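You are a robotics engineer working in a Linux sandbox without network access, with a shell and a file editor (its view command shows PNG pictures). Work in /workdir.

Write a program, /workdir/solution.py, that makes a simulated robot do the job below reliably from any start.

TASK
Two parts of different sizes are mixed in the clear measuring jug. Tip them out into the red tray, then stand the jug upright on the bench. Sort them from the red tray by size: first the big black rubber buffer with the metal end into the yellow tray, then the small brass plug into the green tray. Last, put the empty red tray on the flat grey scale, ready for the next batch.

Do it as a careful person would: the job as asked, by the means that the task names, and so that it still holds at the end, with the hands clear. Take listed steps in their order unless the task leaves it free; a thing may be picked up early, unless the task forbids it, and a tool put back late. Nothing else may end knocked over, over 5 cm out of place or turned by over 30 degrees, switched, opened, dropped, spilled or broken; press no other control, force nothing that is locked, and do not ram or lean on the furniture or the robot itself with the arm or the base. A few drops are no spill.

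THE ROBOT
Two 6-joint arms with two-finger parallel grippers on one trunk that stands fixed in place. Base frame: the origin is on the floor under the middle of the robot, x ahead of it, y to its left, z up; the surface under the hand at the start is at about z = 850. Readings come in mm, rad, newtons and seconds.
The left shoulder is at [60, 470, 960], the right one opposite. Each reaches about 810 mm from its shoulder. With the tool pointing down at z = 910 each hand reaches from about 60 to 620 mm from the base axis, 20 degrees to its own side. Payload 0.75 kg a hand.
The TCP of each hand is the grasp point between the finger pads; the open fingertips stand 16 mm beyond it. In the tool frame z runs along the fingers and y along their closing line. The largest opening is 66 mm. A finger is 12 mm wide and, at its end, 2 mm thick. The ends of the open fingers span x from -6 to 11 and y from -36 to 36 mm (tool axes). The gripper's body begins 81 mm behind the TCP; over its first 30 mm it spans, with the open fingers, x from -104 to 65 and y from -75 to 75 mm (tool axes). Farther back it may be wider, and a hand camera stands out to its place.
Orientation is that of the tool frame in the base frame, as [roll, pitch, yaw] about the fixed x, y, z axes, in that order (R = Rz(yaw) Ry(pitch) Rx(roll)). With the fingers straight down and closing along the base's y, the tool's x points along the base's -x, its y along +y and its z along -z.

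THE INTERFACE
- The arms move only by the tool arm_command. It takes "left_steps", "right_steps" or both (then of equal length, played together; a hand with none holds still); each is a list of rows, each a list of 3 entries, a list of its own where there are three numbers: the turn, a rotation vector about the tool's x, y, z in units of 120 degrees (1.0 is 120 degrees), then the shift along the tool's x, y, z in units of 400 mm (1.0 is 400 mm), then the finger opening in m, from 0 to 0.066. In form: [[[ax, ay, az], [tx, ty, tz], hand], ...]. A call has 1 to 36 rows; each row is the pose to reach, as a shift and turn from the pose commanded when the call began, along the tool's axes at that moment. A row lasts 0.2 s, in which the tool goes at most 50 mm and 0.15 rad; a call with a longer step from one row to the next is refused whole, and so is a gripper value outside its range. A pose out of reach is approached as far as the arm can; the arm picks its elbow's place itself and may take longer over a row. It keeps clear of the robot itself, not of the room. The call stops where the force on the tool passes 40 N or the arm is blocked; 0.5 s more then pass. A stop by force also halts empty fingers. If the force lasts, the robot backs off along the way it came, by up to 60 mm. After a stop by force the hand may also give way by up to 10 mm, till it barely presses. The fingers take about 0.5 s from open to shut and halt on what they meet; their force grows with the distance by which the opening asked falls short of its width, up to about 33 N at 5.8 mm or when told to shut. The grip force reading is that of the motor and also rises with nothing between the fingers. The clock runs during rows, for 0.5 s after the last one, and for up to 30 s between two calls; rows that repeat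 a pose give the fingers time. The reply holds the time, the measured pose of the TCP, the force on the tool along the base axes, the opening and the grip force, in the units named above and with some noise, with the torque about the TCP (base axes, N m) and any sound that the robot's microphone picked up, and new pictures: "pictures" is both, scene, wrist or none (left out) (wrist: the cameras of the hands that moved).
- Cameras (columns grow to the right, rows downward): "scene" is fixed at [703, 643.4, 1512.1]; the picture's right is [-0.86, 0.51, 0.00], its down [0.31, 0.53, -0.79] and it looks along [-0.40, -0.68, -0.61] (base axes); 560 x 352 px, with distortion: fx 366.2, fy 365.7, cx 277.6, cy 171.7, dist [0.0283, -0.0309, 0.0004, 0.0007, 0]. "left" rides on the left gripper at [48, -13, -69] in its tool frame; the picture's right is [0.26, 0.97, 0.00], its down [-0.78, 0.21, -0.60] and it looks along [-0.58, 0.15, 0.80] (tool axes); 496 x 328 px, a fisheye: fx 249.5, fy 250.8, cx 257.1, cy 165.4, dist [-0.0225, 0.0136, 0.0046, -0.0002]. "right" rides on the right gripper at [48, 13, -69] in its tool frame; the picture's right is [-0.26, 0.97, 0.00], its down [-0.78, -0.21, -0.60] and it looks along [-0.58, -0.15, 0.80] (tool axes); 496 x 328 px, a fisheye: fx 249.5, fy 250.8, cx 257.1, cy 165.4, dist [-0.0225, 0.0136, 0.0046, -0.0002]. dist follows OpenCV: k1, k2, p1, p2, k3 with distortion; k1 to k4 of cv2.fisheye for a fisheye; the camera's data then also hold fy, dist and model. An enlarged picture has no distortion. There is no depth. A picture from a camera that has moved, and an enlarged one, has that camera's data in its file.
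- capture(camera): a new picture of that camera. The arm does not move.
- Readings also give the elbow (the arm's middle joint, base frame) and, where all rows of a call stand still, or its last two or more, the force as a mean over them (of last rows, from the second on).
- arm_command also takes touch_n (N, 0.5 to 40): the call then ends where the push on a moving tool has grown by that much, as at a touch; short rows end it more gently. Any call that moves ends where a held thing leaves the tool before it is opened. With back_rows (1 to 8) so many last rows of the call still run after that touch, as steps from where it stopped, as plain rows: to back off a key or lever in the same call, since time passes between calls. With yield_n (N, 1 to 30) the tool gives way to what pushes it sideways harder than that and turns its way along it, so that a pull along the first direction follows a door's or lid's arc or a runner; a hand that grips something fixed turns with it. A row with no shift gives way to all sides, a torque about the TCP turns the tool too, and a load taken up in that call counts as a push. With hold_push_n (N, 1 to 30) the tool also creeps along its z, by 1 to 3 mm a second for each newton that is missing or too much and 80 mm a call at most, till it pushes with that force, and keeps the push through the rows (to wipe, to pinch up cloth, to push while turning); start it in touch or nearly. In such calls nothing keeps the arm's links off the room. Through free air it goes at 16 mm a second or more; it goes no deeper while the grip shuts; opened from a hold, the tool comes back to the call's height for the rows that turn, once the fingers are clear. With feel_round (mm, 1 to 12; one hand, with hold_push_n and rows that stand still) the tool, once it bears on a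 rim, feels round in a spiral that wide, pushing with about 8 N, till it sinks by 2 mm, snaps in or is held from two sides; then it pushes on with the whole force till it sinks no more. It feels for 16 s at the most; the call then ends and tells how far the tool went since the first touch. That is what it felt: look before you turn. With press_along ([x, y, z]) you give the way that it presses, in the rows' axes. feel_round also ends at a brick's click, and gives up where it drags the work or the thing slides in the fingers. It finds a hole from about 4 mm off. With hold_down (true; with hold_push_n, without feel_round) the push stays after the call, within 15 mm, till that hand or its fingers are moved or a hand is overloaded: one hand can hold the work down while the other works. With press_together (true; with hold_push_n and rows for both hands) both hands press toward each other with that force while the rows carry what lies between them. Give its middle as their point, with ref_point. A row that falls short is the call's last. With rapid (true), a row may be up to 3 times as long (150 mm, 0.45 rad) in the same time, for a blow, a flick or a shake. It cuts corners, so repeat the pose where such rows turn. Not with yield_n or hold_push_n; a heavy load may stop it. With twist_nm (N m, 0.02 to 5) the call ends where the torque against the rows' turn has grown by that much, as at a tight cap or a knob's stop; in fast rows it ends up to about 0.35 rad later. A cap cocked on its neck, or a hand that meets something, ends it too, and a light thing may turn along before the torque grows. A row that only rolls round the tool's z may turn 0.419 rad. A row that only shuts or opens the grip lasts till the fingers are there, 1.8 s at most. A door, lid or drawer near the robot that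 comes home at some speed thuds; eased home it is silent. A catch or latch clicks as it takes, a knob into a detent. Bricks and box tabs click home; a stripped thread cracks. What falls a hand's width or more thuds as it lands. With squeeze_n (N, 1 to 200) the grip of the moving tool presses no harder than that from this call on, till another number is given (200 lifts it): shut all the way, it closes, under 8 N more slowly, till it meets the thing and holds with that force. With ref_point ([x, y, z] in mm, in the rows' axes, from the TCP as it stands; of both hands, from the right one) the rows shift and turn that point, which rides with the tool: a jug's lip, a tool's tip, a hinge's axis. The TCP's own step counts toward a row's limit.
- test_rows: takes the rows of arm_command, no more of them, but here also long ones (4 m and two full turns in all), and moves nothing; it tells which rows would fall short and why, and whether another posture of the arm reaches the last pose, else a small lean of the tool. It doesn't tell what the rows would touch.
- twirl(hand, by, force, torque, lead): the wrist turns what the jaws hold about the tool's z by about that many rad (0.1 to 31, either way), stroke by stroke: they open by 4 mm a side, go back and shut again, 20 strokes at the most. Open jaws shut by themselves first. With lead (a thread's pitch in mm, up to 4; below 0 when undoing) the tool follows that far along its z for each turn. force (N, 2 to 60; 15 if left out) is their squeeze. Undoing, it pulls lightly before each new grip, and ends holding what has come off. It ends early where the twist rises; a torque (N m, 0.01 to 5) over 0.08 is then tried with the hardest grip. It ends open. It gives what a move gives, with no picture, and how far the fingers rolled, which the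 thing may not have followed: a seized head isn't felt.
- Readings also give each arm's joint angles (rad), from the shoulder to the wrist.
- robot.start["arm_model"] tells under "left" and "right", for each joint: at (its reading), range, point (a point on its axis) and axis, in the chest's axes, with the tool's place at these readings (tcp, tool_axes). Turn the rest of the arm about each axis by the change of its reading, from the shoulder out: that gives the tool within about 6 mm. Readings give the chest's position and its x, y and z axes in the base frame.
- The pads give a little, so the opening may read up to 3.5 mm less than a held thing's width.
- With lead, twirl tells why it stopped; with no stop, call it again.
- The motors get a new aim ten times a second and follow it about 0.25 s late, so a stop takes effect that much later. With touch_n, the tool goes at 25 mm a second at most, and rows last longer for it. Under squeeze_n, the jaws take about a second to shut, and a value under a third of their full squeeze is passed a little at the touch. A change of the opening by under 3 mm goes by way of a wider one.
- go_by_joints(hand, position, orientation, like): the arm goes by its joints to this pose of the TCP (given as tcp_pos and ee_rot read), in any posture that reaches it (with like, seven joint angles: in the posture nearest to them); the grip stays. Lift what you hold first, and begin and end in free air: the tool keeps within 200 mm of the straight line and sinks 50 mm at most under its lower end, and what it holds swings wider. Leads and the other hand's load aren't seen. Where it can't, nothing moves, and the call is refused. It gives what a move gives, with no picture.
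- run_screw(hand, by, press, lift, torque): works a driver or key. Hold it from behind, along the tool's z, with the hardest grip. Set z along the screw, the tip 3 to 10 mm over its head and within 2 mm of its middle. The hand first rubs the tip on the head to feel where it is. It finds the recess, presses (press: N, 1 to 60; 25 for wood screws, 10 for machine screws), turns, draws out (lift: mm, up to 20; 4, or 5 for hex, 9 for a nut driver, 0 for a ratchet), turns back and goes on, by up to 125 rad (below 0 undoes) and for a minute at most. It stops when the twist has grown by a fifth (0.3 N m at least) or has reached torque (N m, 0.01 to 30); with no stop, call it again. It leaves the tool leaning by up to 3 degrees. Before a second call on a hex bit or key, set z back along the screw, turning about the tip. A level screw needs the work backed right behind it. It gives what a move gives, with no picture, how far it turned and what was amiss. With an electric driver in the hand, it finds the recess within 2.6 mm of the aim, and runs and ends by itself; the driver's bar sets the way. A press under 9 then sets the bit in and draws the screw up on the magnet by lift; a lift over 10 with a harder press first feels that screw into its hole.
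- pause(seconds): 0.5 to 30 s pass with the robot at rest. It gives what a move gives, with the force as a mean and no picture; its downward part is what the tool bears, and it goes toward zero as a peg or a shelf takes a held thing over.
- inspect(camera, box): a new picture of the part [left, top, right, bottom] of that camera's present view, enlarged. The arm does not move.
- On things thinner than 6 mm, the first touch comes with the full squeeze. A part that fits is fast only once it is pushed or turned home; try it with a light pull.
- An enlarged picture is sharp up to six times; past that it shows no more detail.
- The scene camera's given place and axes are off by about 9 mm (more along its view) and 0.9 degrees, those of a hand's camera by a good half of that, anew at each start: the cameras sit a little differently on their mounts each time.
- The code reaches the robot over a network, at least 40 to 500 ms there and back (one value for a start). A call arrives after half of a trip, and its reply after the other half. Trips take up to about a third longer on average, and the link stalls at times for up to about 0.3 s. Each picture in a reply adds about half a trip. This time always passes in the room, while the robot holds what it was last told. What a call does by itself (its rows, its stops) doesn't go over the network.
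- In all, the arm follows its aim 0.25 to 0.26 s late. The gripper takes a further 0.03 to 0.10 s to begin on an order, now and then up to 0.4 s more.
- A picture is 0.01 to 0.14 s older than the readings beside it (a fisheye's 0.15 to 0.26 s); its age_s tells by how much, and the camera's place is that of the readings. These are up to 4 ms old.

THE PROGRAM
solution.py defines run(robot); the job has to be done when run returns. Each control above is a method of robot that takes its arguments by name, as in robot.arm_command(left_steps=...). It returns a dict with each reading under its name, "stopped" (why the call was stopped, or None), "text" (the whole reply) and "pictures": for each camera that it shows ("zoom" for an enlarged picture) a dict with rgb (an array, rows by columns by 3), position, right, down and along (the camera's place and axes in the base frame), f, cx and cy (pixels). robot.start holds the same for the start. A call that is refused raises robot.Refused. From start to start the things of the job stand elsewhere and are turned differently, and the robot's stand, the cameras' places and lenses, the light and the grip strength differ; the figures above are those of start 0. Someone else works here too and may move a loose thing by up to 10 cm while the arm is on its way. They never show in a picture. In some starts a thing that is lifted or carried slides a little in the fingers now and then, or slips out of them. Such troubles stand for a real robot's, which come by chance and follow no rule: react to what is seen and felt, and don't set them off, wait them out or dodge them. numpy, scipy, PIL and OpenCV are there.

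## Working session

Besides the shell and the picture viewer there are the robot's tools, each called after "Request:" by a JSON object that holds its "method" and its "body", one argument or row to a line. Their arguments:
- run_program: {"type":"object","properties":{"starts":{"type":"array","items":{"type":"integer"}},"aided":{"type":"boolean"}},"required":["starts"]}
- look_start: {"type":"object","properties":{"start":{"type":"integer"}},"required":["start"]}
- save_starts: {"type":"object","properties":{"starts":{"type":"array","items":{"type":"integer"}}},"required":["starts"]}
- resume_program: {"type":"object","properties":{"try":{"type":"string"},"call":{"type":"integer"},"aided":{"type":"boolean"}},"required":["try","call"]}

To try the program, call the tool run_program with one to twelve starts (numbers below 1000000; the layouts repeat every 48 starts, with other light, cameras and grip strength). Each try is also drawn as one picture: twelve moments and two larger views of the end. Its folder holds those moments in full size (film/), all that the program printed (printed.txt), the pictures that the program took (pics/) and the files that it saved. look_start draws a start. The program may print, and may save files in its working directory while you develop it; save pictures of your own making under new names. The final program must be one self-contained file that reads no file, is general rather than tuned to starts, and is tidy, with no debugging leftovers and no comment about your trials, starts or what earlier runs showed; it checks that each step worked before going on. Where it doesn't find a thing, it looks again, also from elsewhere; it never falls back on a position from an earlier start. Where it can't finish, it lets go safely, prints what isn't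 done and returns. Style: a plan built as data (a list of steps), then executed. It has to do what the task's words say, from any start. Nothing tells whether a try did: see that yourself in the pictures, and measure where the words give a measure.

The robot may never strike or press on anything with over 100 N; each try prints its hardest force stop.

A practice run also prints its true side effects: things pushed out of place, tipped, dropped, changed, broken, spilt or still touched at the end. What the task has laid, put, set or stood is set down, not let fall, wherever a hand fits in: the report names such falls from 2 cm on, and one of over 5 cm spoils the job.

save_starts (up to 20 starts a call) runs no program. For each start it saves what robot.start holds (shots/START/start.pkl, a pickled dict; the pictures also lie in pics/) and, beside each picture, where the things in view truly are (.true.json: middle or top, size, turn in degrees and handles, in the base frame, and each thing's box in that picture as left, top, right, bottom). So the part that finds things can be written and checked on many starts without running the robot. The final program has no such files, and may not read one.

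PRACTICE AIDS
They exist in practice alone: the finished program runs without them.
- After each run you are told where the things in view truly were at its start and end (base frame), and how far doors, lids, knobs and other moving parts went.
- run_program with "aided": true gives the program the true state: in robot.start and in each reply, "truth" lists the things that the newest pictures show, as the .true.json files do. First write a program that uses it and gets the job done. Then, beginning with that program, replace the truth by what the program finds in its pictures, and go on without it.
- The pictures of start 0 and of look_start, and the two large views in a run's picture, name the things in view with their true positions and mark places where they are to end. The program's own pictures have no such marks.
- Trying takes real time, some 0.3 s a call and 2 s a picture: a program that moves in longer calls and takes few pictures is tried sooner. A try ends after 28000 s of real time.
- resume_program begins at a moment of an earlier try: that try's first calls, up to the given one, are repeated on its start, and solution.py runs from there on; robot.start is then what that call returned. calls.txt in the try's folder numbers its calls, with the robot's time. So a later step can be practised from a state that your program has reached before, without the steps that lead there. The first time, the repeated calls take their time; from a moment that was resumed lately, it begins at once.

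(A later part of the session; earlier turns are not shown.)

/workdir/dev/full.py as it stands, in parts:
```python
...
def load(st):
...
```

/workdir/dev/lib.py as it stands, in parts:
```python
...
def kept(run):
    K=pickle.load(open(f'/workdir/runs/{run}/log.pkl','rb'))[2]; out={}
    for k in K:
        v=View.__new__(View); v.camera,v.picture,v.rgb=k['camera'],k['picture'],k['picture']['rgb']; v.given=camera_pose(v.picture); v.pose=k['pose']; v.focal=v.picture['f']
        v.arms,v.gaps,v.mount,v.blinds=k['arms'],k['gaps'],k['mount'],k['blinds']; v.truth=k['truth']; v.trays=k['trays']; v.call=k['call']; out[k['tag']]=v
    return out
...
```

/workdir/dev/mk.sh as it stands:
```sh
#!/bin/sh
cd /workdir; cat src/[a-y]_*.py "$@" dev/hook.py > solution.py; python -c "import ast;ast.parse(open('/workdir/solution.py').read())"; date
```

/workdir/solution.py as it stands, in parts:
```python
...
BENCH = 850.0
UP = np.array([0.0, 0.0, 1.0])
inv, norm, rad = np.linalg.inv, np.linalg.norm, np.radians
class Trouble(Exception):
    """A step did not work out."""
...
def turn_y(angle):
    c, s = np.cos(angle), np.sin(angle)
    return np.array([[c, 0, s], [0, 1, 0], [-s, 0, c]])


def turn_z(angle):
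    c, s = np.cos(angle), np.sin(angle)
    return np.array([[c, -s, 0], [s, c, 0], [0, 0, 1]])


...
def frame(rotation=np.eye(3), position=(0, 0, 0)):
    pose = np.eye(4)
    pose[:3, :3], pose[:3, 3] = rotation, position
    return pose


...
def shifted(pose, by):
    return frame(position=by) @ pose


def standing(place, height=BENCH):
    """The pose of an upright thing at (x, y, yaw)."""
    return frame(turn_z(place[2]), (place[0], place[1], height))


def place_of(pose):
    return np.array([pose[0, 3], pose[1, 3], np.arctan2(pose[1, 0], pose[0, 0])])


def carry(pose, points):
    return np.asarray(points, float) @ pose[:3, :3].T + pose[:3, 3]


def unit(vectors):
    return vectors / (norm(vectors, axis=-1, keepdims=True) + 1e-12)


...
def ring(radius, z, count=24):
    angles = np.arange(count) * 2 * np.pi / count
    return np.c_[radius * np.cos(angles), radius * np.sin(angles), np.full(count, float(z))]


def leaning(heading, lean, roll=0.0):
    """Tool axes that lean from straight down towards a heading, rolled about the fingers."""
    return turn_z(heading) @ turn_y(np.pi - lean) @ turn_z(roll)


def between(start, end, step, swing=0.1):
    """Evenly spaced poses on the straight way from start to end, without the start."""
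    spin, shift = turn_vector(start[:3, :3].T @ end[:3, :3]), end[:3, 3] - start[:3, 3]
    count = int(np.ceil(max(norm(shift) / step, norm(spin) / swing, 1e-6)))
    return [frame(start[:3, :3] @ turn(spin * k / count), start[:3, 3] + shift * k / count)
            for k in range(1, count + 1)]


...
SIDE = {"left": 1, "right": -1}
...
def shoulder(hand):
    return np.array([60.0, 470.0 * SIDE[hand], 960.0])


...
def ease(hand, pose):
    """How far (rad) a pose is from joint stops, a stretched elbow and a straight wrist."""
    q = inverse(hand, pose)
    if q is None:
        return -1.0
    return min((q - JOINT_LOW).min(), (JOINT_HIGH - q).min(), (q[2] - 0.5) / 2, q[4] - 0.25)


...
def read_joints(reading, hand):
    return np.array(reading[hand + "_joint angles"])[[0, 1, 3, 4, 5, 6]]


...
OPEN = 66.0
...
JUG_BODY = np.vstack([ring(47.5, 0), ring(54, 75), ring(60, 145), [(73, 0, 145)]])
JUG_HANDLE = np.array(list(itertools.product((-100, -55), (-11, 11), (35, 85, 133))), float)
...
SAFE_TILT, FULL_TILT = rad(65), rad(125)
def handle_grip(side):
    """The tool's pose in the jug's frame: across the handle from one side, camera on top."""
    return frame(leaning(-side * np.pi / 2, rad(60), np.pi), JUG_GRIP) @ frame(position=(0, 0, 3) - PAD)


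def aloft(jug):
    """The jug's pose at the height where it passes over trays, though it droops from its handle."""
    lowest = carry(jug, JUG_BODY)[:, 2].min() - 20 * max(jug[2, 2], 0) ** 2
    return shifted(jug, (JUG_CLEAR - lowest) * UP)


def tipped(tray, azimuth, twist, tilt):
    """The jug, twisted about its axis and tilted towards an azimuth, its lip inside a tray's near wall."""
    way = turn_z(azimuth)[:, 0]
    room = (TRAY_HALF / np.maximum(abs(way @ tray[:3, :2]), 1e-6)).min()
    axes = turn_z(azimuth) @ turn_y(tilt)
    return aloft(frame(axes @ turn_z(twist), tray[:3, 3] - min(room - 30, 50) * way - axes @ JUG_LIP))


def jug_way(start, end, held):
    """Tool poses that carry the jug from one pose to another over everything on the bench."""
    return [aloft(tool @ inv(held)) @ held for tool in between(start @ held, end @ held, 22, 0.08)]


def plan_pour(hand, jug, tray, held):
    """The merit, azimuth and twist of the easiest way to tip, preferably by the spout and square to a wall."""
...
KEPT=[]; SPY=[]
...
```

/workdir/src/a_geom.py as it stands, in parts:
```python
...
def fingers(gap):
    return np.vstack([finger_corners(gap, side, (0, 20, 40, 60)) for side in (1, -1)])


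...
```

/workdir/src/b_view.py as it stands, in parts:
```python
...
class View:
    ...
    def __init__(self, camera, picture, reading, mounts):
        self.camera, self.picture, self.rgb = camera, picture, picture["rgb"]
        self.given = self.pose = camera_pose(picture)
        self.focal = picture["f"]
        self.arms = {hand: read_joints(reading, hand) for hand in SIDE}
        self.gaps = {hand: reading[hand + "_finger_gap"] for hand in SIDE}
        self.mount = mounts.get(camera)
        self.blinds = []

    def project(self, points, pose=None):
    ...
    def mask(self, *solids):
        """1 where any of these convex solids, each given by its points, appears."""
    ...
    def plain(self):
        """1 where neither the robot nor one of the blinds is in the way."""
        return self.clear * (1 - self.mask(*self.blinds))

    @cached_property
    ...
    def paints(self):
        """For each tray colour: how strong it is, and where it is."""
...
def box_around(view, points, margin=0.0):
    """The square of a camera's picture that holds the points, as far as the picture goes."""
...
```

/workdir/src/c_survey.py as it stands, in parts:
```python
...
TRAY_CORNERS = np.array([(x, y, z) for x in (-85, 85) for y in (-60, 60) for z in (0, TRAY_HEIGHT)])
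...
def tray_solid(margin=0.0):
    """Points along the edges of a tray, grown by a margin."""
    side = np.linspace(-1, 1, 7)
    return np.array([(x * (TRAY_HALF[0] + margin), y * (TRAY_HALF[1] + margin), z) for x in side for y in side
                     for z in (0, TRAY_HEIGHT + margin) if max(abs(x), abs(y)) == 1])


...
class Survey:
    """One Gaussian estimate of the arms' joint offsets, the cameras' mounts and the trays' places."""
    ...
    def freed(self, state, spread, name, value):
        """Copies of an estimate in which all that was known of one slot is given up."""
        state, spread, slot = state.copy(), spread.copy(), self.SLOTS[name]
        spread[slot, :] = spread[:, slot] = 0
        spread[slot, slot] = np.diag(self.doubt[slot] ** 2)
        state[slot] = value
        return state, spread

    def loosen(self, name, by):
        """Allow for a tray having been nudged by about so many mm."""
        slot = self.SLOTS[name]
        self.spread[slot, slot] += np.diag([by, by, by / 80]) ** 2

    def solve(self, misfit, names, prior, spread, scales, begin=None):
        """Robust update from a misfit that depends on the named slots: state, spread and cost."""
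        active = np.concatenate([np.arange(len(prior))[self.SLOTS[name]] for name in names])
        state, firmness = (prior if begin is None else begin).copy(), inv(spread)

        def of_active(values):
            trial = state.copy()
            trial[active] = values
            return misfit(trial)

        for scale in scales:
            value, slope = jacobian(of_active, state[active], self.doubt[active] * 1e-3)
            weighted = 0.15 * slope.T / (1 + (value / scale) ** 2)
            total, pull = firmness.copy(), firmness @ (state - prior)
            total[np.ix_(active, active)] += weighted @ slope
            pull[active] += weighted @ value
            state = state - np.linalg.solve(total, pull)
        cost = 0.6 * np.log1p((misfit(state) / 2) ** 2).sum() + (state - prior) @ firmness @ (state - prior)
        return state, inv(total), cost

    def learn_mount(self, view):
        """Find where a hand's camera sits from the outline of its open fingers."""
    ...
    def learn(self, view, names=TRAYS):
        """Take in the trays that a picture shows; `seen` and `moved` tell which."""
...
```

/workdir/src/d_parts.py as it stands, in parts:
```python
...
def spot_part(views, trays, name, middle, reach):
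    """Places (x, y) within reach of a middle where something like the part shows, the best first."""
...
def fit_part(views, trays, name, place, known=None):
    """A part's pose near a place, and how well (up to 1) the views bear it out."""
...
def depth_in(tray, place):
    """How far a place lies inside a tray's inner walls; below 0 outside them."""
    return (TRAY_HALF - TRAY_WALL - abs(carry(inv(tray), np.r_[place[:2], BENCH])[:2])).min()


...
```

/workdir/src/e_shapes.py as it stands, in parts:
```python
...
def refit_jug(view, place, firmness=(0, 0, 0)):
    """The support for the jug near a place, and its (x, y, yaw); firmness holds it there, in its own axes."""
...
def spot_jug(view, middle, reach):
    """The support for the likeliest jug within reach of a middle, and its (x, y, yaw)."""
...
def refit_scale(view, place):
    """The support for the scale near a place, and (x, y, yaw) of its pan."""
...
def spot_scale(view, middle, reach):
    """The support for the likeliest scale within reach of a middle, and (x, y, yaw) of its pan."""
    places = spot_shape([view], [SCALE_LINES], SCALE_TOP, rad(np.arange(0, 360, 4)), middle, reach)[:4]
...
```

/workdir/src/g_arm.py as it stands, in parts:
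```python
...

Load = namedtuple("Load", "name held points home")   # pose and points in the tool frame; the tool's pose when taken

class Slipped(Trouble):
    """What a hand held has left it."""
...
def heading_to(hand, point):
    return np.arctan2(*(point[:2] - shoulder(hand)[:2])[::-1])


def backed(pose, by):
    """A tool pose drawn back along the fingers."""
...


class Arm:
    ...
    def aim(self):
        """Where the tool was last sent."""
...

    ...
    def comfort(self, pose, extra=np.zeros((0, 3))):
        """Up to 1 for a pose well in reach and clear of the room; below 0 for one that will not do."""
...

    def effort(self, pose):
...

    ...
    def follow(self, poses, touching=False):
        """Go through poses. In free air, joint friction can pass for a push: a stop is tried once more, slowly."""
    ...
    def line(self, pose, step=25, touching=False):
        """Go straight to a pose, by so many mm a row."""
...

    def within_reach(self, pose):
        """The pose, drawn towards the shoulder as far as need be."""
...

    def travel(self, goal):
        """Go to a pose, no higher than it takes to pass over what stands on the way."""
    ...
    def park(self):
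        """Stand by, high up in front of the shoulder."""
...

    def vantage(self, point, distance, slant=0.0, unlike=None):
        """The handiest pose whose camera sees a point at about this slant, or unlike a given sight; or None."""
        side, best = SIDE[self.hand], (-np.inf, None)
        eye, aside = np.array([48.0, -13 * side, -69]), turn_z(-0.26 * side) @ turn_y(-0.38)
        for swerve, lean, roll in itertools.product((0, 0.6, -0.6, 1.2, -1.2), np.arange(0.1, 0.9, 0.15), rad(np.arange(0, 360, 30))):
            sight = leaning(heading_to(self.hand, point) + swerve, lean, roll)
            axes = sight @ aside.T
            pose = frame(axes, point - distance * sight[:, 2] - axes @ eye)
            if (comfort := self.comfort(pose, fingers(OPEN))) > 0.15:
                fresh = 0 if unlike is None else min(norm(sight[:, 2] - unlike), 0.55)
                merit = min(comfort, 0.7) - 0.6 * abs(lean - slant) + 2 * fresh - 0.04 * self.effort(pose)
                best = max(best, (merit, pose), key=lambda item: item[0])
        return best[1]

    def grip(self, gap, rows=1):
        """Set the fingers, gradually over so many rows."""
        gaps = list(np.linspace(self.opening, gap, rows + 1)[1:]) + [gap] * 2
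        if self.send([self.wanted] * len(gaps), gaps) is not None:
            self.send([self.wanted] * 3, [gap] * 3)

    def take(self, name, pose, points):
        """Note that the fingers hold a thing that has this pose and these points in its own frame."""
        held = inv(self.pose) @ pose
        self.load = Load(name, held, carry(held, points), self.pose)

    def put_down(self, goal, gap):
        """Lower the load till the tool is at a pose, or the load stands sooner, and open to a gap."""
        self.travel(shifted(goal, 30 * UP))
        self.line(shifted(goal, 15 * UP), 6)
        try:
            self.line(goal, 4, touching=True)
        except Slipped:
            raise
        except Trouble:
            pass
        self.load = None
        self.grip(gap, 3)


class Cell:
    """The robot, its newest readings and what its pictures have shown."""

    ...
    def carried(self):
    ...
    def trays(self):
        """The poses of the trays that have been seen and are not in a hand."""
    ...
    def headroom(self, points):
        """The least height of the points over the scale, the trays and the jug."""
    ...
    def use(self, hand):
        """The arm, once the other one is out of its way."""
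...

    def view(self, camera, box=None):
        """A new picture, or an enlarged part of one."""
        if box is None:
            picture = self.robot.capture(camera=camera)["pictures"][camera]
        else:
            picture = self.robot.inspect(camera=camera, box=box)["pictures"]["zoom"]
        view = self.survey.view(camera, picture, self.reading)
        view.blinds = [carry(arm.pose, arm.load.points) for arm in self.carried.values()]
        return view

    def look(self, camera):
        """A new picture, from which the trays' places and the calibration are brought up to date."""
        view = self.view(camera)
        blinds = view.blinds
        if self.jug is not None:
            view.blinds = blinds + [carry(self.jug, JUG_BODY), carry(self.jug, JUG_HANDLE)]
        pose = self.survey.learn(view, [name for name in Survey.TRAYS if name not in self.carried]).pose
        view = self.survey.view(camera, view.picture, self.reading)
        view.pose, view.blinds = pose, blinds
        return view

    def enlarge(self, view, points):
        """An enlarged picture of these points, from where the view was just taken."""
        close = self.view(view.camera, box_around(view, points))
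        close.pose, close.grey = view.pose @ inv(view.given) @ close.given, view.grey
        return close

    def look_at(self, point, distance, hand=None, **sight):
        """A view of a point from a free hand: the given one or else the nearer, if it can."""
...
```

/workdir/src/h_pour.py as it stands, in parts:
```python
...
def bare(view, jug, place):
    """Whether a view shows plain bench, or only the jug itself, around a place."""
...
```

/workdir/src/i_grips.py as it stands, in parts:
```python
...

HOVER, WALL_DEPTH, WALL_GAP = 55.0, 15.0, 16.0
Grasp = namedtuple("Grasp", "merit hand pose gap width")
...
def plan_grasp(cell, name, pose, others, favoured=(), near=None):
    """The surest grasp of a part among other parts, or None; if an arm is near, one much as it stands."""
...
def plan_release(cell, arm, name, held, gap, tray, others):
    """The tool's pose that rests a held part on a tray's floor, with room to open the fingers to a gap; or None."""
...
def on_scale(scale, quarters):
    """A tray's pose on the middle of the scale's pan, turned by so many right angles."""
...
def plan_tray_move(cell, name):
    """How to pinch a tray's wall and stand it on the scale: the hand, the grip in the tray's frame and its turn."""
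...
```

View /workdir/dev/m.png

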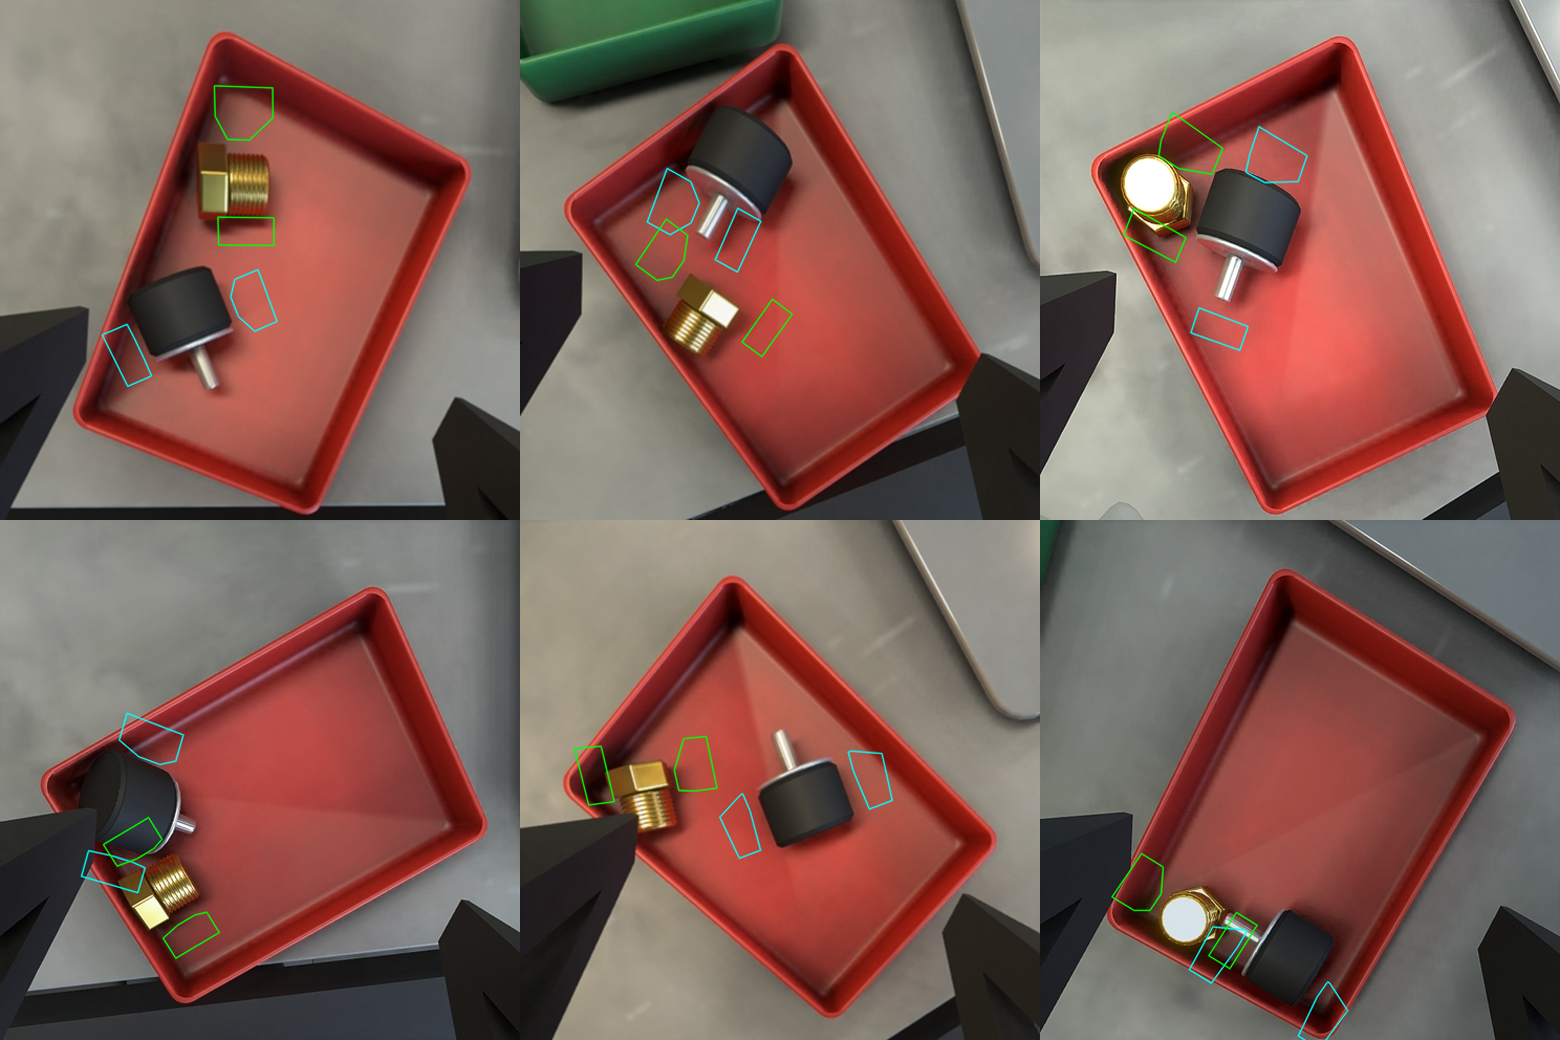

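```bash
cd /workdir && python - <<'E'
p='src/b_view.py'; s=open(p).read()
s=s.replace("        self.blinds = []\n","")
s=s.replace('''        """1 where neither the robot nor one of the blinds is in the way."""
        return self.clear * (1 - self.mask(*self.blinds))
''','''        """1 where neither the robot nor a blind is in the way."""
        return self.clear

    def blind(self, solids):
        self.plain = self.clear * (1 - self.mask(*solids))
''')
open(p,'w').write(s)
p='src/c_survey.py'; s=open(p).read()
s=s.replace('''    def solve(self''','''    def put(self, name, pose):
        """Note that a tray has been left at about this pose."""
        self.state, self.spread = self.freed(self.state, self.spread, name, place_of(pose))
        self.heights[name] = pose[2, 3]

    def solve(self''')
open(p,'w').write(s)
p='src/g_arm.py'; s=open(p).read()
a=s.index('    def vantage'); b=s.index('    def grip')
s=s[:a]+'''    def vantage(self, point, distance, like=-UP, unlike=None):
        """The handiest pose whose camera sees a point, along a sight like one and unlike another; or None."""
        side, best = SIDE[self.hand], (-np.inf, None)
        eye, aside = np.array([48.0, -13 * side, -69]), turn_z(-0.26 * side) @ turn_y(-0.38)
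        for swerve, lean, roll in itertools.product(np.linspace(-1.2, 1.2, 7), np.arange(0.1, 0.9, 0.15),
                                                    rad(np.arange(0, 360, 30))):
            sight = leaning(heading_to(self.hand, point) + swerve, lean, roll)
            axes = sight @ aside.T
            pose = frame(axes, point - distance * sight[:, 2] - axes @ eye)
            if (comfort := self.comfort(pose, fingers(OPEN))) > 0.15:
                fresh = 0 if unlike is None else min(norm(sight[:, 2] - unlike), 0.55)
                merit = min(comfort, 0.7) - 0.8 * norm(sight[:, 2] - like) + 2 * fresh - 0.04 * self.effort(pose)
                best = max(best, (merit, pose), key=lambda item: item[0])
        return best[1]

'''+s[b:]
s=s.replace('''    def take(self''','''    def close_in(self, pose, gap):
        """Bring the fingers, at a gap, to a pose along their length, and shut them."""
        self.grip(gap)
        for by in (38, 22, 10):
            self.line(backed(pose, by), 8)
        self.line(pose, 4, touching=True)
        if self.shortfall > 7:
            raise Trouble(f"the {self.hand} fingers came down on something")
        self.grip(0, 3)

    def withdraw(self):
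        """Draw the loosened fingers back along their length and open them."""
        self.line(self.within_reach(backed(self.aim, HOVER)), 10)
        self.grip(OPEN)

    def take(self''')
s=s.replace('Load = namedtuple','HOVER = 55.0\nLoad = namedtuple')
a=s.index('    def view(self, camera'); b=s.index('    def enlarge')
s=s[:a]+'''    def look(self, camera):
        """A new picture, from which the trays' places and the calibration are brought up to date."""
        view = self.survey.view(camera, self.robot.capture(camera=camera)["pictures"][camera], self.reading)
        loads = [carry(arm.pose, arm.load.points) for arm in self.carried.values()]
        view.blind(loads + [carry(self.jug, solid) for solid in (JUG_BODY, JUG_HANDLE) if self.jug is not None])
        self.survey.learn(view, [name for name in Survey.TRAYS if name not in self.carried])
        view.blind(loads)
        return view

'''+s[b:]
s=s.replace('''        close = self.view(view.camera, box_around(view, points))
''','''        picture = self.robot.inspect(camera=view.camera, box=box_around(view, points))["pictures"]["zoom"]
        close = self.survey.view(view.camera, picture, self.reading)
''')
s=s.replace('''        self.grip(gap, 3)


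''','''        self.grip(gap, 3)
        self.withdraw()


''')
open(p,'w').write(s)
p='src/i_grips.py'; s=open(p).read()
s=s.replace("HOVER, WALL_DEPTH, WALL_GAP = 55.0, 15.0, 16.0","WALL_DEPTH, WALL_GAP = 15.0, 16.0")
open(p,'w').write(s)
p='dev/lib.py'; s=open(p).read()
s=s.replace("v.arms,v.gaps,v.mount,v.blinds=k['arms'],k['gaps'],k['mount'],k['blinds'];","v.arms,v.gaps,v.mount=k['arms'],k['gaps'],k['mount']; v.__dict__.update(k.get('extra',{}));")
open(p,'w').write(s)
E
cat > src/j_job.py <<'E'
# ---------------------------------------------------------------- the job

LOOKOUTS = [np.array([x, y, BENCH]) for x, y in ((350, 200), (400, -200), (470, 0), (330, 380), (330, -380))]
HANDLE_GAP = 36.0


def lookouts(expected):
    """Points to search around: where a thing is expected, then the rest of the bench from there outwards."""
    expected = np.r_[expected[:2], BENCH]
    return [expected] + sorted((point for point in LOOKOUTS if norm(point - expected) > 60),
                               key=lambda point: norm(point - expected))


class Job(Cell):
    """The steps of the job. Each checks its own result, raises Trouble if it is wrong, and can be begun again."""

    def __init__(self, robot):
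        super().__init__(robot)
        self.jug_spots, self.parts, self.found_in = [], {}, {}

    def get_bearings(self):
        survey = self.survey
        for point in [None, *LOOKOUTS]:
            if point is not None:
                self.look_at(point, 420)
            for hand in sorted(set(SIDE) - survey.known):
                survey.learn_mount(survey.view(hand, self.robot.capture(camera=hand)["pictures"][hand], self.reading))
            for camera in ("scene", *SIDE):
                self.look(camera)
            if survey.known >= {*SIDE, *Survey.TRAYS}:
                return
        raise Trouble("the trays or the fingers cannot be made out")

    def find_tray(self, name, hand=None):
        """A close view of a tray."""
        for point in lookouts(self.trays[name][:3, 3]):
            expected = self.trays[name][:3, 3]
            view = self.look_at(point, 270 if norm(point - expected) < 60 else 420, hand)
            if name in self.survey.seen:
                middle = self.trays[name][:3, 3]
                return view if norm(middle - point) < 60 else self.look_at(middle, 270, hand)
        raise Trouble(f"the {name} tray is not to be seen")

    # ---- the jug

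    def find_jug(self):
        """Find the standing jug, and bare places near it where it would be out of the way."""
        for point in lookouts(LOOKOUTS[0] if self.jug is None else self.jug[:3, 3]):
            wide = self.look_at(point, 420)
            support, place = spot_jug(wide, point, 230)
            if support > 0.4:
                self.jug = standing(place)
                view = self.look_at(carry(self.jug, (-30, 0, 60)), 300, like=leaning(place[2] - np.pi / 2, 0.6)[:, 2])
                support, place = refit_jug(self.enlarge(view, carry(self.jug, JUG_POINTS)), place)
                if support > 0.5:
                    self.jug = standing(place)
                    spots = [place + (x, y, 0) for y in range(120, -121, -30) for x in (15, 45, -15)]
                    self.jug_spots = [spot for spot in spots if bare(wide, self.jug, spot)] + [place]
                    return
        raise Trouble("the jug is not to be seen standing")

    def jug_room(self, place):
        return -max(depth_in(tray, place) for tray in self.trays.values()) - 55

    def jug_in_place(self, arm):
        """Whether the hand that is poised at the jug's handle sees it there; small errors are put right."""
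        support, place = refit_jug(self.look(arm.hand), place_of(self.jug), (3e-4, 3e-3, 5))
        if support > 0.32:
            self.jug = standing(place)
        return support > 0.32

    def take_jug(self, tray):
        """Lift the jug by its handle, with a hold that allows tipping it into a tray."""
        holds = [(plan_pour(hand, self.jug, self.trays[tray], inv(handle_grip(side)))[0], hand, side)
                 for hand, side in itertools.product(SIDE, (1, -1))
                 if min(ease(hand, backed(self.jug @ handle_grip(side), by)) for by in (0, 70)) > 0.05]
        if not holds or max(holds)[0] < -0.5:
            raise Trouble("no hand can take the jug and tip it")
        _, hand, side = max(holds)
        arm, grip = self.use(hand), handle_grip(side)
        arm.travel(shifted(backed(self.jug @ grip, 85), 80 * UP))
        arm.line(backed(self.jug @ grip, 70), 15)
        if not self.jug_in_place(arm):
            raise Trouble("the jug is no longer where it was")
        arm.close_in(self.jug @ grip, HANDLE_GAP)
        if not 4 < arm.opening < 14:
            raise Trouble("the fingers missed the jug's handle")
        arm.take("jug", self.jug, JUG_POINTS)
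        self.jug = None
        arm.line(aloft(arm.aim @ arm.load.held) @ inv(arm.load.held), 12)
        return arm

    def jug_spot(self, arm):
        """The pose in which to stand the carried jug: far from the trays, and easy to reach."""
        def merit(jug):
            tool = jug @ inv(arm.load.held)
            slack = min(ease(arm.hand, pose) for pose in (tool, backed(tool, 70), shifted(tool, 70 * UP)))
            room = self.jug_room(jug[:2, 3])
            return -9 if slack < 0.05 or room < 5 else min(slack, 0.35) + min(room, 220) / 400

        return max((standing(spot + (0, 0, turned)) for spot in self.jug_spots for turned in (0, 0.2, 0.4)), key=merit)

    def carry_jug(self, arm, jug):
        arm.follow(jug_way(arm.aim @ arm.load.held, jug, arm.load.held))

    def watch(self, tray, arm):
        """The pose of a tray that may have been nudged, by whichever camera sees it."""
        self.survey.loosen(tray, 15)
        for camera in ("scene", arm.hand):
            self.look(camera)
            if tray in self.survey.seen:
                break
        return self.trays[tray]

    def tip_jug(self, arm, tray, last):
        """Tip the carried jug slowly over a tray, keeping its lip over the tray, and tilt it back."""
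        held, pose = arm.load.held, self.trays[tray]
        for _ in range(3):
            merit, *way = plan_pour(arm.hand, arm.aim @ held, pose, held)
            if merit < -0.5:
                raise Trouble(f"the jug cannot be tipped over the {tray} tray")
            self.carry_jug(arm, tipped(pose, *way, SAFE_TILT))
            planned, pose = pose, self.watch(tray, arm)
            if norm(pose[:3, 3] - planned[:3, 3]) < 20:
                break
        arm.follow([tipped(pose, *way, tilt) @ inv(held) for tilt in np.linspace(SAFE_TILT, LEVEL_TILT, 13)])
        for tilt in np.linspace(LEVEL_TILT, last, 7)[1:]:
            arm.follow(between(arm.aim, tipped(self.watch(tray, arm), *way, tilt) @ inv(held), 8, 0.02))
        pose = self.watch(tray, arm)
        arm.follow([tipped(pose, *way, tilt) @ inv(held) for tilt in np.linspace(last, SAFE_TILT, 15)[1:]])

    def pour(self, tray):
        self.find_jug()
        arm = self.take_jug(tray)
        for last in (FULL_TILT, FULL_TILT + 0.1):
            self.tip_jug(self.use(arm.hand), tray, last)
            self.carry_jug(arm, aloft(self.jug_spot(arm)))
            view = self.find_tray(tray)
            view = self.enlarge(view, carry(self.trays[tray], TRAY_CORNERS))
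            self.parts = dict.fromkeys(PARTS, self.trays[tray])
            if all([self.see_part(name, view, self.trays[tray][:3, 3], 105) for name in PARTS]):
                return

    def set_jug_down(self, arm):
        jug = self.jug_spot(arm)
        self.carry_jug(arm, aloft(jug))
        arm.put_down(jug @ inv(arm.load.held), HANDLE_GAP)
        self.jug = jug
        arm.line(backed(arm.aim, 15))
        stands = self.jug_in_place(arm)
        arm.line(arm.within_reach(shifted(backed(arm.aim, 15), 80 * UP)))
        return stands

    def stand_jug(self, tray):
        if "jug" in self.carried and self.set_jug_down(self.carried["jug"]):
            return
        self.find_jug()
        if self.jug_room(self.jug[:2, 3]) < -5 and not self.set_jug_down(self.take_jug(tray)):
            raise Trouble("the jug is not seen standing where it was put")

    # ---- the parts

    def see_part(self, name, view, middle, reach):
        """Whether a view shows a part within reach of a middle; if so, its pose and its tray are noted."""
        for place in spot_part([view], self.trays, name, middle, reach)[:2]:
            pose, quality = fit_part([view], self.trays, name, place)
            if quality > 0.42:
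                self.parts[name] = pose
                self.found_in[name] = next((tray for tray, at in self.trays.items() if depth_in(at, pose[:2, 3]) > 0), None)
                return True
        return False

    def find_part(self, name, hand):
        """Find a part, in the trays nearest to where it was and then on the bench. Returns a close view of it."""
        last = self.parts[name][:2, 3]
        for tray in sorted(self.trays, key=lambda tray: -depth_in(self.trays[tray], last)):
            wide = self.find_tray(tray, hand)
            view = self.enlarge(wide, carry(self.trays[tray], TRAY_CORNERS))
            if self.see_part(name, view, self.trays[tray][:3, 3], 105):
                return view
            if self.see_part(name, wide, self.trays[tray][:3, 3], 220):
                return self.enlarge(wide, self.parts[name][:3, 3] + ring(90, 0))
        for point in lookouts(last):
            wide = self.look_at(point, 330, hand)
            if self.see_part(name, wide, point, 220):
                return self.enlarge(wide, self.parts[name][:3, 3] + ring(90, 0))
        raise Trouble(f"the {name} is not to be seen")

    def measure_part(self, name, view):
        """The pose of a found part and of any part beside it, with the help of a view from another side."""
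        middle, before = self.parts[name][:3, 3], self.trays
        wide = self.look_at(middle, 270, view.camera, unlike=unit(middle - view.pose[:3, 3]))
        if (tray := self.found_in[name]) is not None:
            change = self.trays[tray] @ inv(before[tray])
            middle, view.pose = carry(change, middle), change @ view.pose
        views, poses = [view, self.enlarge(wide, middle + ring(80, 0))], {}
        for part in PARTS:
            for place in spot_part(views, self.trays, part, middle, 25 if part == name else 75)[:1]:
                pose, quality = fit_part(views, self.trays, part, place)
                if quality > 0.4:
                    poses[part] = pose
        if name not in poses:
            raise Trouble(f"the {name} is no longer where it was")
        return poses.pop(name), poses

    def take_part(self, name, pose, others, favoured):
        """Lift a part, by a favoured hand if one has a good grasp."""
        grasp = plan_grasp(self, name, pose, others, favoured)
        if grasp is None:
            raise Trouble(f"the fingers cannot get at the {name}")
        arm = self.use(grasp.hand)
        arm.travel(backed(grasp.pose, HOVER))
        view = self.enlarge(self.look(arm.hand), pose[:3, 3] + ring(50, 0))
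        seen, quality = fit_part([view], self.trays, name, pose[:3, 3], pose)
        others = {other: shifted(at, seen[:3, 3] - pose[:3, 3]) for other, at in others.items()}
        grasp = plan_grasp(self, name, seen, others, near=arm)
        if quality < 0.42 or grasp is None:
            raise Trouble(f"the {name} is no longer where it was")
        for tray in self.trays:
            if depth_in(self.trays[tray], seen[:2, 3]) > -30:
                self.survey.loosen(tray, 3)
        arm.line(backed(grasp.pose, HOVER), 10)
        arm.close_in(grasp.pose, grasp.gap)
        if not max(grasp.width - 11, 2.5) < arm.opening < grasp.width + 8:
            raise Trouble(f"the fingers missed the {name}")
        arm.take(name, seen, PART_POINTS[name])
        self.found_in[name] = None
        arm.line(shifted(arm.aim, 45 * UP), 8)
        if arm.opening < 2.5:
            raise Slipped(f"the {name} has left the {arm.hand} hand")
        return arm

    def leave_part(self, arm, tray, others):
        """Set the carried part down in a tray and look at it there. False if the hand cannot reach that."""
        name, held, gap = arm.load.name, arm.load.held, min(arm.opening + 16, OPEN)
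        for _ in range(4):
            planned = self.trays[tray]
            goal = plan_release(self, arm, name, held, gap, planned, others)
            if goal is None:
                return False
            arm.travel(shifted(goal, 45 * UP))
            self.look(arm.hand)
            if tray not in self.survey.seen:
                self.look("scene")
            change = self.trays[tray] @ inv(planned)
            if norm(carry(change, goal[:3, 3]) - goal[:3, 3]) < 12:
                arm.put_down(change @ goal, gap)
                self.parts[name] = change @ goal @ held
                self.see_part(name, self.look(arm.hand), self.parts[name][:3, 3], 70)
                return True
        raise Trouble(f"the {tray} tray does not stay in one place")

    def bring(self, name, tray):
        """Move a part into a tray; a hand that can take it but not reach there moves it to an open place first."""
        for _ in range(4):
            if self.found_in.get(name) == tray:
                return
            able = [hand for hand in sorted(SIDE, key=lambda hand: norm(shoulder(hand) - self.trays[tray][:3, 3]))
                    if plan_release(self, self.arms[hand], name, frame(position=(3, 0, 8)), 50, self.trays[tray], {}) is not None]
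            view = self.find_part(name, able[0] if able else None)
            if self.found_in[name] != tray:
                pose, others = self.measure_part(name, view)
                arm = self.take_part(name, pose, others, able)
                if not any(self.leave_part(arm, target, others) for target in (tray, "red")):
                    raise Trouble(f"the {arm.hand} hand cannot reach the {tray} tray")
        if self.found_in.get(name) != tray:
            raise Trouble(f"the {name} has not arrived in the {tray} tray")

    # ---- the scale

    def see_scale(self, view, least=0.55):
        """Whether a view shows the scale where it is thought to be; small errors are put right."""
        support, place = refit_scale(view, place_of(self.scale))
        if support > least:
            self.scale = standing(place, SCALE_TOP)
        return support > least

    def find_scale(self):
        for point in lookouts(LOOKOUTS[1] if self.scale is None else self.scale[:3, 3]):
            view = self.look_at(point, 400)
            view.blind([carry(pose, TRAY_CORNERS) for pose in self.trays.values()])
            support, place = spot_scale(view, point, 230)
            if support > 0.45:
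                self.scale = standing(place, SCALE_TOP)
                view = self.enlarge(view, carry(self.scale, SCALE_LINES[0]))
                view.blind([carry(pose, TRAY_CORNERS) for pose in self.trays.values()])
                if self.see_scale(view):
                    return
        raise Trouble("the scale is not to be seen")

    def level_at(self, place):
        """The height of what is under a place: the scale or the bench."""
        over = self.scale is not None and (abs(carry(inv(self.scale), np.r_[place[:2], 0])[:2]) < 85).all()
        return SCALE_TOP if over else BENCH

    def weighed(self, name):
        """Whether a tray was just seen on the middle of the scale, clear of its button."""
        pose = inv(self.scale) @ self.trays[name]
        return name in self.survey.seen and norm(pose[:3, 3]) < 15 and depth_in(pose, SCALE_BUTTON) < -16

    def take_tray(self, name):
        """Lift a tray by one wall. Returns the arm and the right angles by which the tray will stand on the scale."""
        self.find_tray(name)
        if (move := plan_tray_move(self, name)) is None:
            raise Trouble(f"no hand can bring the {name} tray to the scale")
        hand, grip, quarters = move
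        arm, planned = self.use(hand), self.trays[name]
        arm.travel(backed(planned @ grip, HOVER))
        self.look(hand)
        if name not in self.survey.seen or norm((self.trays[name] @ grip - planned @ grip)[:3, 3]) > 15:
            raise Trouble(f"the {name} tray is no longer where it was")
        self.survey.loosen(name, 3)
        arm.close_in(self.trays[name] @ grip, WALL_GAP)
        arm.take(name, self.trays[name], tray_solid())
        before = self.look(hand).paints[name][1]
        arm.line(shifted(arm.aim, 45 * UP), 8)
        after = self.look(hand).paints[name][1]
        if (before * after).sum() < 0.75 * np.maximum(before, after).sum():
            raise Trouble(f"the {name} tray has not come up with the hand")
        return arm, quarters

    def put_on_scale(self, name):
        self.find_scale()
        self.survey.heights[name] = self.level_at(self.trays[name][:2, 3])
        if self.weighed(name):
            return
        arm, quarters = self.take_tray(name)
        arm.travel(shifted(on_scale(self.scale, quarters) @ inv(arm.load.held), 35 * UP))
        if not self.see_scale(self.look(arm.hand), 0.4):
            raise Trouble("the scale is no longer where it was")
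        goal = on_scale(self.scale, quarters)
        arm.put_down(goal @ inv(arm.load.held), WALL_GAP + 4)
        self.survey.put(name, goal)
        view = self.look_at(goal[:3, 3], 300, arm.hand)
        view.blind([carry(self.trays[name], TRAY_CORNERS)])
        if not (self.see_scale(view, 0.45) and self.weighed(name)):
            raise Trouble(f"the {name} tray is not seen on the middle of the scale")

    # ---- getting clear

    def let_go(self, lost=False):
        """Put back what is still held, note where what was lost should be, and draw the hands up."""
        for name, arm in self.carried.items():
            if not lost:
                try:
                    if name == "jug":
                        self.set_jug_down(arm)
                    else:
                        arm.put_down(arm.load.home, min(arm.opening + 12, OPEN))
                    continue
                except Slipped:
                    pass
            pose, arm.load = arm.pose @ arm.load.held, None
            if name == "jug":
                self.jug = standing(place_of(pose))
            elif name in PARTS:
                self.parts[name] = pose
            else:
                self.survey.put(name, standing(place_of(pose), self.level_at(pose[:2, 3])))
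        for arm in self.arms.values():
            if arm.gap < OPEN or self.headroom(carry(arm.pose, fingers(OPEN))) < 0:
                arm.grip(max(arm.gap, min(arm.opening + 10, OPEN)), 2)
                arm.withdraw()
                arm.line(arm.within_reach(shifted(arm.aim, 60 * UP)))

    def stand_clear(self):
        for arm in self.arms.values():
            arm.park()


Step = namedtuple("Step", "words action arguments")
PLAN = [Step("find the trays", Job.get_bearings, ()),
        Step("tip the parts out of the jug into the red tray", Job.pour, ("red",)),
        Step("stand the jug upright on the bench", Job.stand_jug, ("red",)),
        Step("have the buffer in the red tray", Job.bring, ("buffer", "red")),
        Step("have the plug in the red tray", Job.bring, ("plug", "red")),
        Step("put the buffer into the yellow tray", Job.bring, ("buffer", "yellow")),
        Step("put the plug into the green tray", Job.bring, ("plug", "green")),
        Step("put the red tray on the scale", Job.put_on_scale, ("red",)),
        Step("take the hands clear", Job.stand_clear, ())]
TRIES = 5


def attempt(job, action, *arguments):
    """Do something; returns what went wrong, or None."""
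    try:
        action(job, *arguments)
    except (Trouble, job.robot.Refused) as trouble:
        return trouble
    return None


def run(robot):
    job = Job(robot)
    for number, step in enumerate(PLAN):
        for _ in range(TRIES):
            if (trouble := attempt(job, step.action, *step.arguments)) is None:
                break
            print(f"Could not {step.words}: {trouble}.")
            if attempt(job, Job.let_go, isinstance(trouble, Slipped)):
                attempt(job, Job.let_go)
        else:
            if not job.carried:
                attempt(job, Job.stand_clear)
            print("Not done:", "; ".join(left.words for left in PLAN[number:]) + ".")
            return
    print("Done.")
E
cat > dev/hook.py <<'E'

# ---- dev hook
import pickle as _pk, time as _time, traceback as _tb
LOG=[]; NOTES=[]; KEPT=[]; SPY=[]; JL=[]
def _fmt(x):
    if isinstance(x,np.ndarray) and x.shape==(4,4): return '<%s tilt%.0f yaw%.0f>'%(_fmt(x[:3,3]),np.degrees(np.arccos(np.clip(x[2,2],-1,1))),np.degrees(place_of(x)[2]))
    if isinstance(x,np.ndarray): return np.array2string(x,precision=1,suppress_small=True,max_line_width=200) if x.size<10 else 'arr'
    if isinstance(x,(float,np.floating)): return f'{x:.2f}'
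    if isinstance(x,(tuple,list)): return '('+' '.join(map(_fmt,x))+')'
    if isinstance(x,Arm): return x.hand
    if isinstance(x,View): return 'view'
    return str(x)
def note(*a): NOTES.append(f"[{len(LOG)-1}] "+' '.join(map(_fmt,a)))
def keep(tag,v):
    S=SPY[1].survey
    KEPT.append(dict(tag=tag,camera=v.camera,picture=v.picture,pose=v.pose.copy(),arms=v.arms,gaps=v.gaps,mount=v.mount,call=len(LOG)-1,truth=SPY[0].truth,trays={n:S.tray(n) for n in S.TRAYS},extra=dict(grey=v.grey),
        jug=SPY[1].jug,scale=SPY[1].scale,loads={n:a.pose@a.load.held for n,a in SPY[1].carried.items()},tools={h:a.pose for h,a in SPY[1].arms.items()}))
_ci=Cell.__init__
def _c(self,robot): _ci(self,robot); SPY[:]=[robot,self]
Cell.__init__=_c
class Spy:
    def __init__(s,r): s._r=r; s.start=r.start; s.Refused=r.Refused; s.truth=r.start.get('truth'); LOG.append(('start',{},r.start))
    def __getattr__(s,n):
        f=getattr(s._r,n)
        def g(**kw):
            r=f(**kw); LOG.append((n,kw,r))
            if r.get('truth'): s.truth=r['truth']
            if r.get('stopped'): note('STOPPED',r['stopped'])
            if 'sound' in r['text'] or 'heard' in r['text']: note('SOUND',[l for l in r['text'].split('\n') if 'sound' in l or 'heard' in l])
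            return r
        return g
def _wrap(owner,name,show):
    f=getattr(owner,name) if owner else globals()[name]
    def g(*a,**k):
        try: r=f(*a,**k)
        except Trouble as t:
            if not hasattr(t,'_n'): t._n=1; note('TROUBLE in',name,t)
            raise
        s=show(r,*a,**k)
        if s is not None: note(name,*s)
        return r
    setattr(owner,name,g) if owner else globals().__setitem__(name,g)
def _look(v,c,cam):
    keep(f'w{len(LOG)-1}',v); S=c.survey
    return (cam,''.join(n[0] for n in sorted(S.seen)),'MOVED %s'%S.moved if S.moved else '','red',S.state[S.SLOTS['red']]*[1,1,57.3])
_wrap(Cell,'look',_look); _wrap(Cell,'enlarge',lambda v,*a:keep(f'z{len(LOG)-1}',v))
for _n in ('spot_jug','spot_scale','plan_tray_move'): _wrap(None,_n,lambda r,*a,**k:(r,))
_wrap(None,'fit_part',lambda r,v,t,n,*a:(n,len(v),*r))
_wrap(None,'plan_grasp',lambda r,c,n,*a,**k:(n,r))
_rj,_rs=refit_jug,refit_scale
def _top(): 
    import sys; return sys._getframe(3).f_code.co_name
_wrap(None,'refit_jug',lambda r,*a:r if _top()!='spot_jug' else None)
_wrap(None,'refit_scale',lambda r,*a:r if _top()=='see_scale' else None)
_wrap(Arm,'close_in',lambda r,a,p,g:(a.hand,'err',(inv(p)@a.pose)[:3,3],'gap',a.opening))
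_wrap(Arm,'put_down',lambda r,a,p,g:(a.hand,p))
_wrap(Job,'let_go',lambda r,*a:())
def _f(r,self,poses,touching=False):
    JL.append(dict(h=self.hand,call=len(LOG)-1,touch=touching,wanted=self.wanted.copy(),way=self.way.copy(),bias=self.bias.copy(),q=read_joints(self.cell.reading,self.hand),err=self.pose[:3,3]-self.aim[:3,3],aim=self.aim,load=self.load and self.load.name,gap=self.opening))
    if touching: return (self.hand,'touch err',self.pose[:3,3]-self.aim[:3,3])
_wrap(Arm,'follow',_f)
_att=attempt
def attempt(job,action,*a):
    note('==',action.__name__,*a); r=_att(job,action,*a)
    if r: note('FAILED',r)
    return r
_run=run
def run(robot):
    t0=_time.process_time()
    try: _run(Spy(robot))
    except Exception: note(_tb.format_exc()); print('CRASH')
    note('cpu',_time.process_time()-t0)
    for _,_,r in LOG[1:]: r.pop('pictures',None)
    _pk.dump((LOG,JL,KEPT),open('log.pkl','wb')); open('notes.txt','w').write('\n'.join(NOTES)+'\n')
E
sh dev/mk.sh; wc solution.py; python -m pyflakes solution.py 2>&1 | head
```

```text
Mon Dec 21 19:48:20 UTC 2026
 1844 11162 92433 solution.py
python3.13: No module named pyflakes
```

Request:
{"method": "run_program", "body": {
  "starts": [6],
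  "aided": true
}}

```text
start 6: the program ran to its end; ended at 519 s after 223 calls; force stops 0; side effects: none; picture: runs/009_start6/film.png
truly, at the start (base frame, mm): measuring jug middle [286.0, 135.0, 922.0], turned -90.0 degrees; parts tray middle [312.0, -106.0, 867.0], turned -15.0 degrees; packing top top [600.0, -5.0, 850.0], turned -90.0 degrees; rubber buffer middle [286.0, 130.0, 879.0], turned -90.0 degrees; parts tray middle [451.0, 94.0, 867.0], turned -4.0 degrees; brass plug middle [286.0, 170.0, 869.0], turned -90.0 degrees; parts tray middle [575.0, -132.0, 867.0], turned -22.0 degrees; flat scale pan top [344.0, -300.0, 868.0], turned -90.0 degrees; flat scale middle [326.0, -300.0, 859.0], turned -90.0 degrees; flat scale tare button middle [240.0, -355.0, 869.0], slid to -0.0 (shut 0.0, open 2.0)
truly, at the end (base frame, mm): measuring jug middle [266.0, 254.0, 922.0], turned -89.0 degrees; parts tray middle [344.0, -227.0, 885.0], turned -55.0 degrees; packing top top [600.0, -5.0, 850.0], turned -90.0 degrees; rubber buffer middle [455.0, 96.0, 873.0], turned -101.0 degrees; parts tray middle [449.0, 93.0, 867.0], turned -4.0 degrees; brass plug middle [573.0, -132.0, 869.0], turned -97.0 degrees; parts tray middle [575.0, -132.0, 867.0], turned -22.0 degrees; flat scale pan top [344.0, -300.0, 868.0], turned -90.0 degrees; flat scale tare button middle [240.0, -355.0, 869.0], slid to -0.0 (shut 0.0, open 2.0); emergency stop button middle [490.0, -575.0, 920.0], slid to 0.0 (shut 0.0, open 8.0); flat scale middle [326.0, -300.0, 859.0], turned -90.0 degrees; reset button middle [490.0, -643.0, 901.0], slid to -0.0 (shut 0.0, open 4.0); main switch middle [560.0, -575.0, 908.0], turned to 90.0 degrees (shut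 0.0, open 90.0); stop button middle [490.0, -711.0, 901.0], slid to -0.0 (shut 0.0, open 4.0); roller direction switch middle [560.0, -643.0, 907.0], turned to 90.0 degrees (shut 0.0, open 90.0); mode switch middle [560.0, -711.0, 907.0], turned to 0.0 degrees (shut 0.0, open 90.0)
truly, parts that move: flat scale tare button slides from 0 (shut) to 2 (open) mm: -0 at the start, -0 to -0 on the way, -0 at the end; emergency stop button slides from 0 (shut) to 8 (open) mm: 0 at the start, 0 to 0 on the way, 0 at the end; reset button slides from 0 (shut) to 4 (open) mm: -0 at the start, -0 to -0 on the way, -0 at the end; main switch turns from 0 (shut) to 90 (open) degrees: 90 at the start, 90 to 90 on the way, 90 at the end; stop button slides from 0 (shut) to 4 (open) mm: -0 at the start, -0 to -0 on the way, -0 at the end; roller direction switch turns from 0 (shut) to 90 (open) degrees: 90 at the start, 90 to 90 on the way, 90 at the end; mode switch turns from 0 (shut) to 90 (open) degrees: 0 at the start, 0 to 0 on the way, 0 at the end; spray bottle trigger turns from 0 (shut) to 20 (open) degrees: -0 at the start, -0 to -0 on the way, -0 at the end
Could not put the red tray on the scale: the red has left the right hand.
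Could not put the red tray on the scale: the scale is no longer where it was.
Could not put the red tray on the scale: the scale is no longer where it was.
Could not put the red tray on the scale: the scale is no longer where it was.
Could not put the red tray on the scale: the red tray has not come up with the hand.
Not done: put the red tray on the scale; take the hands clear.
```

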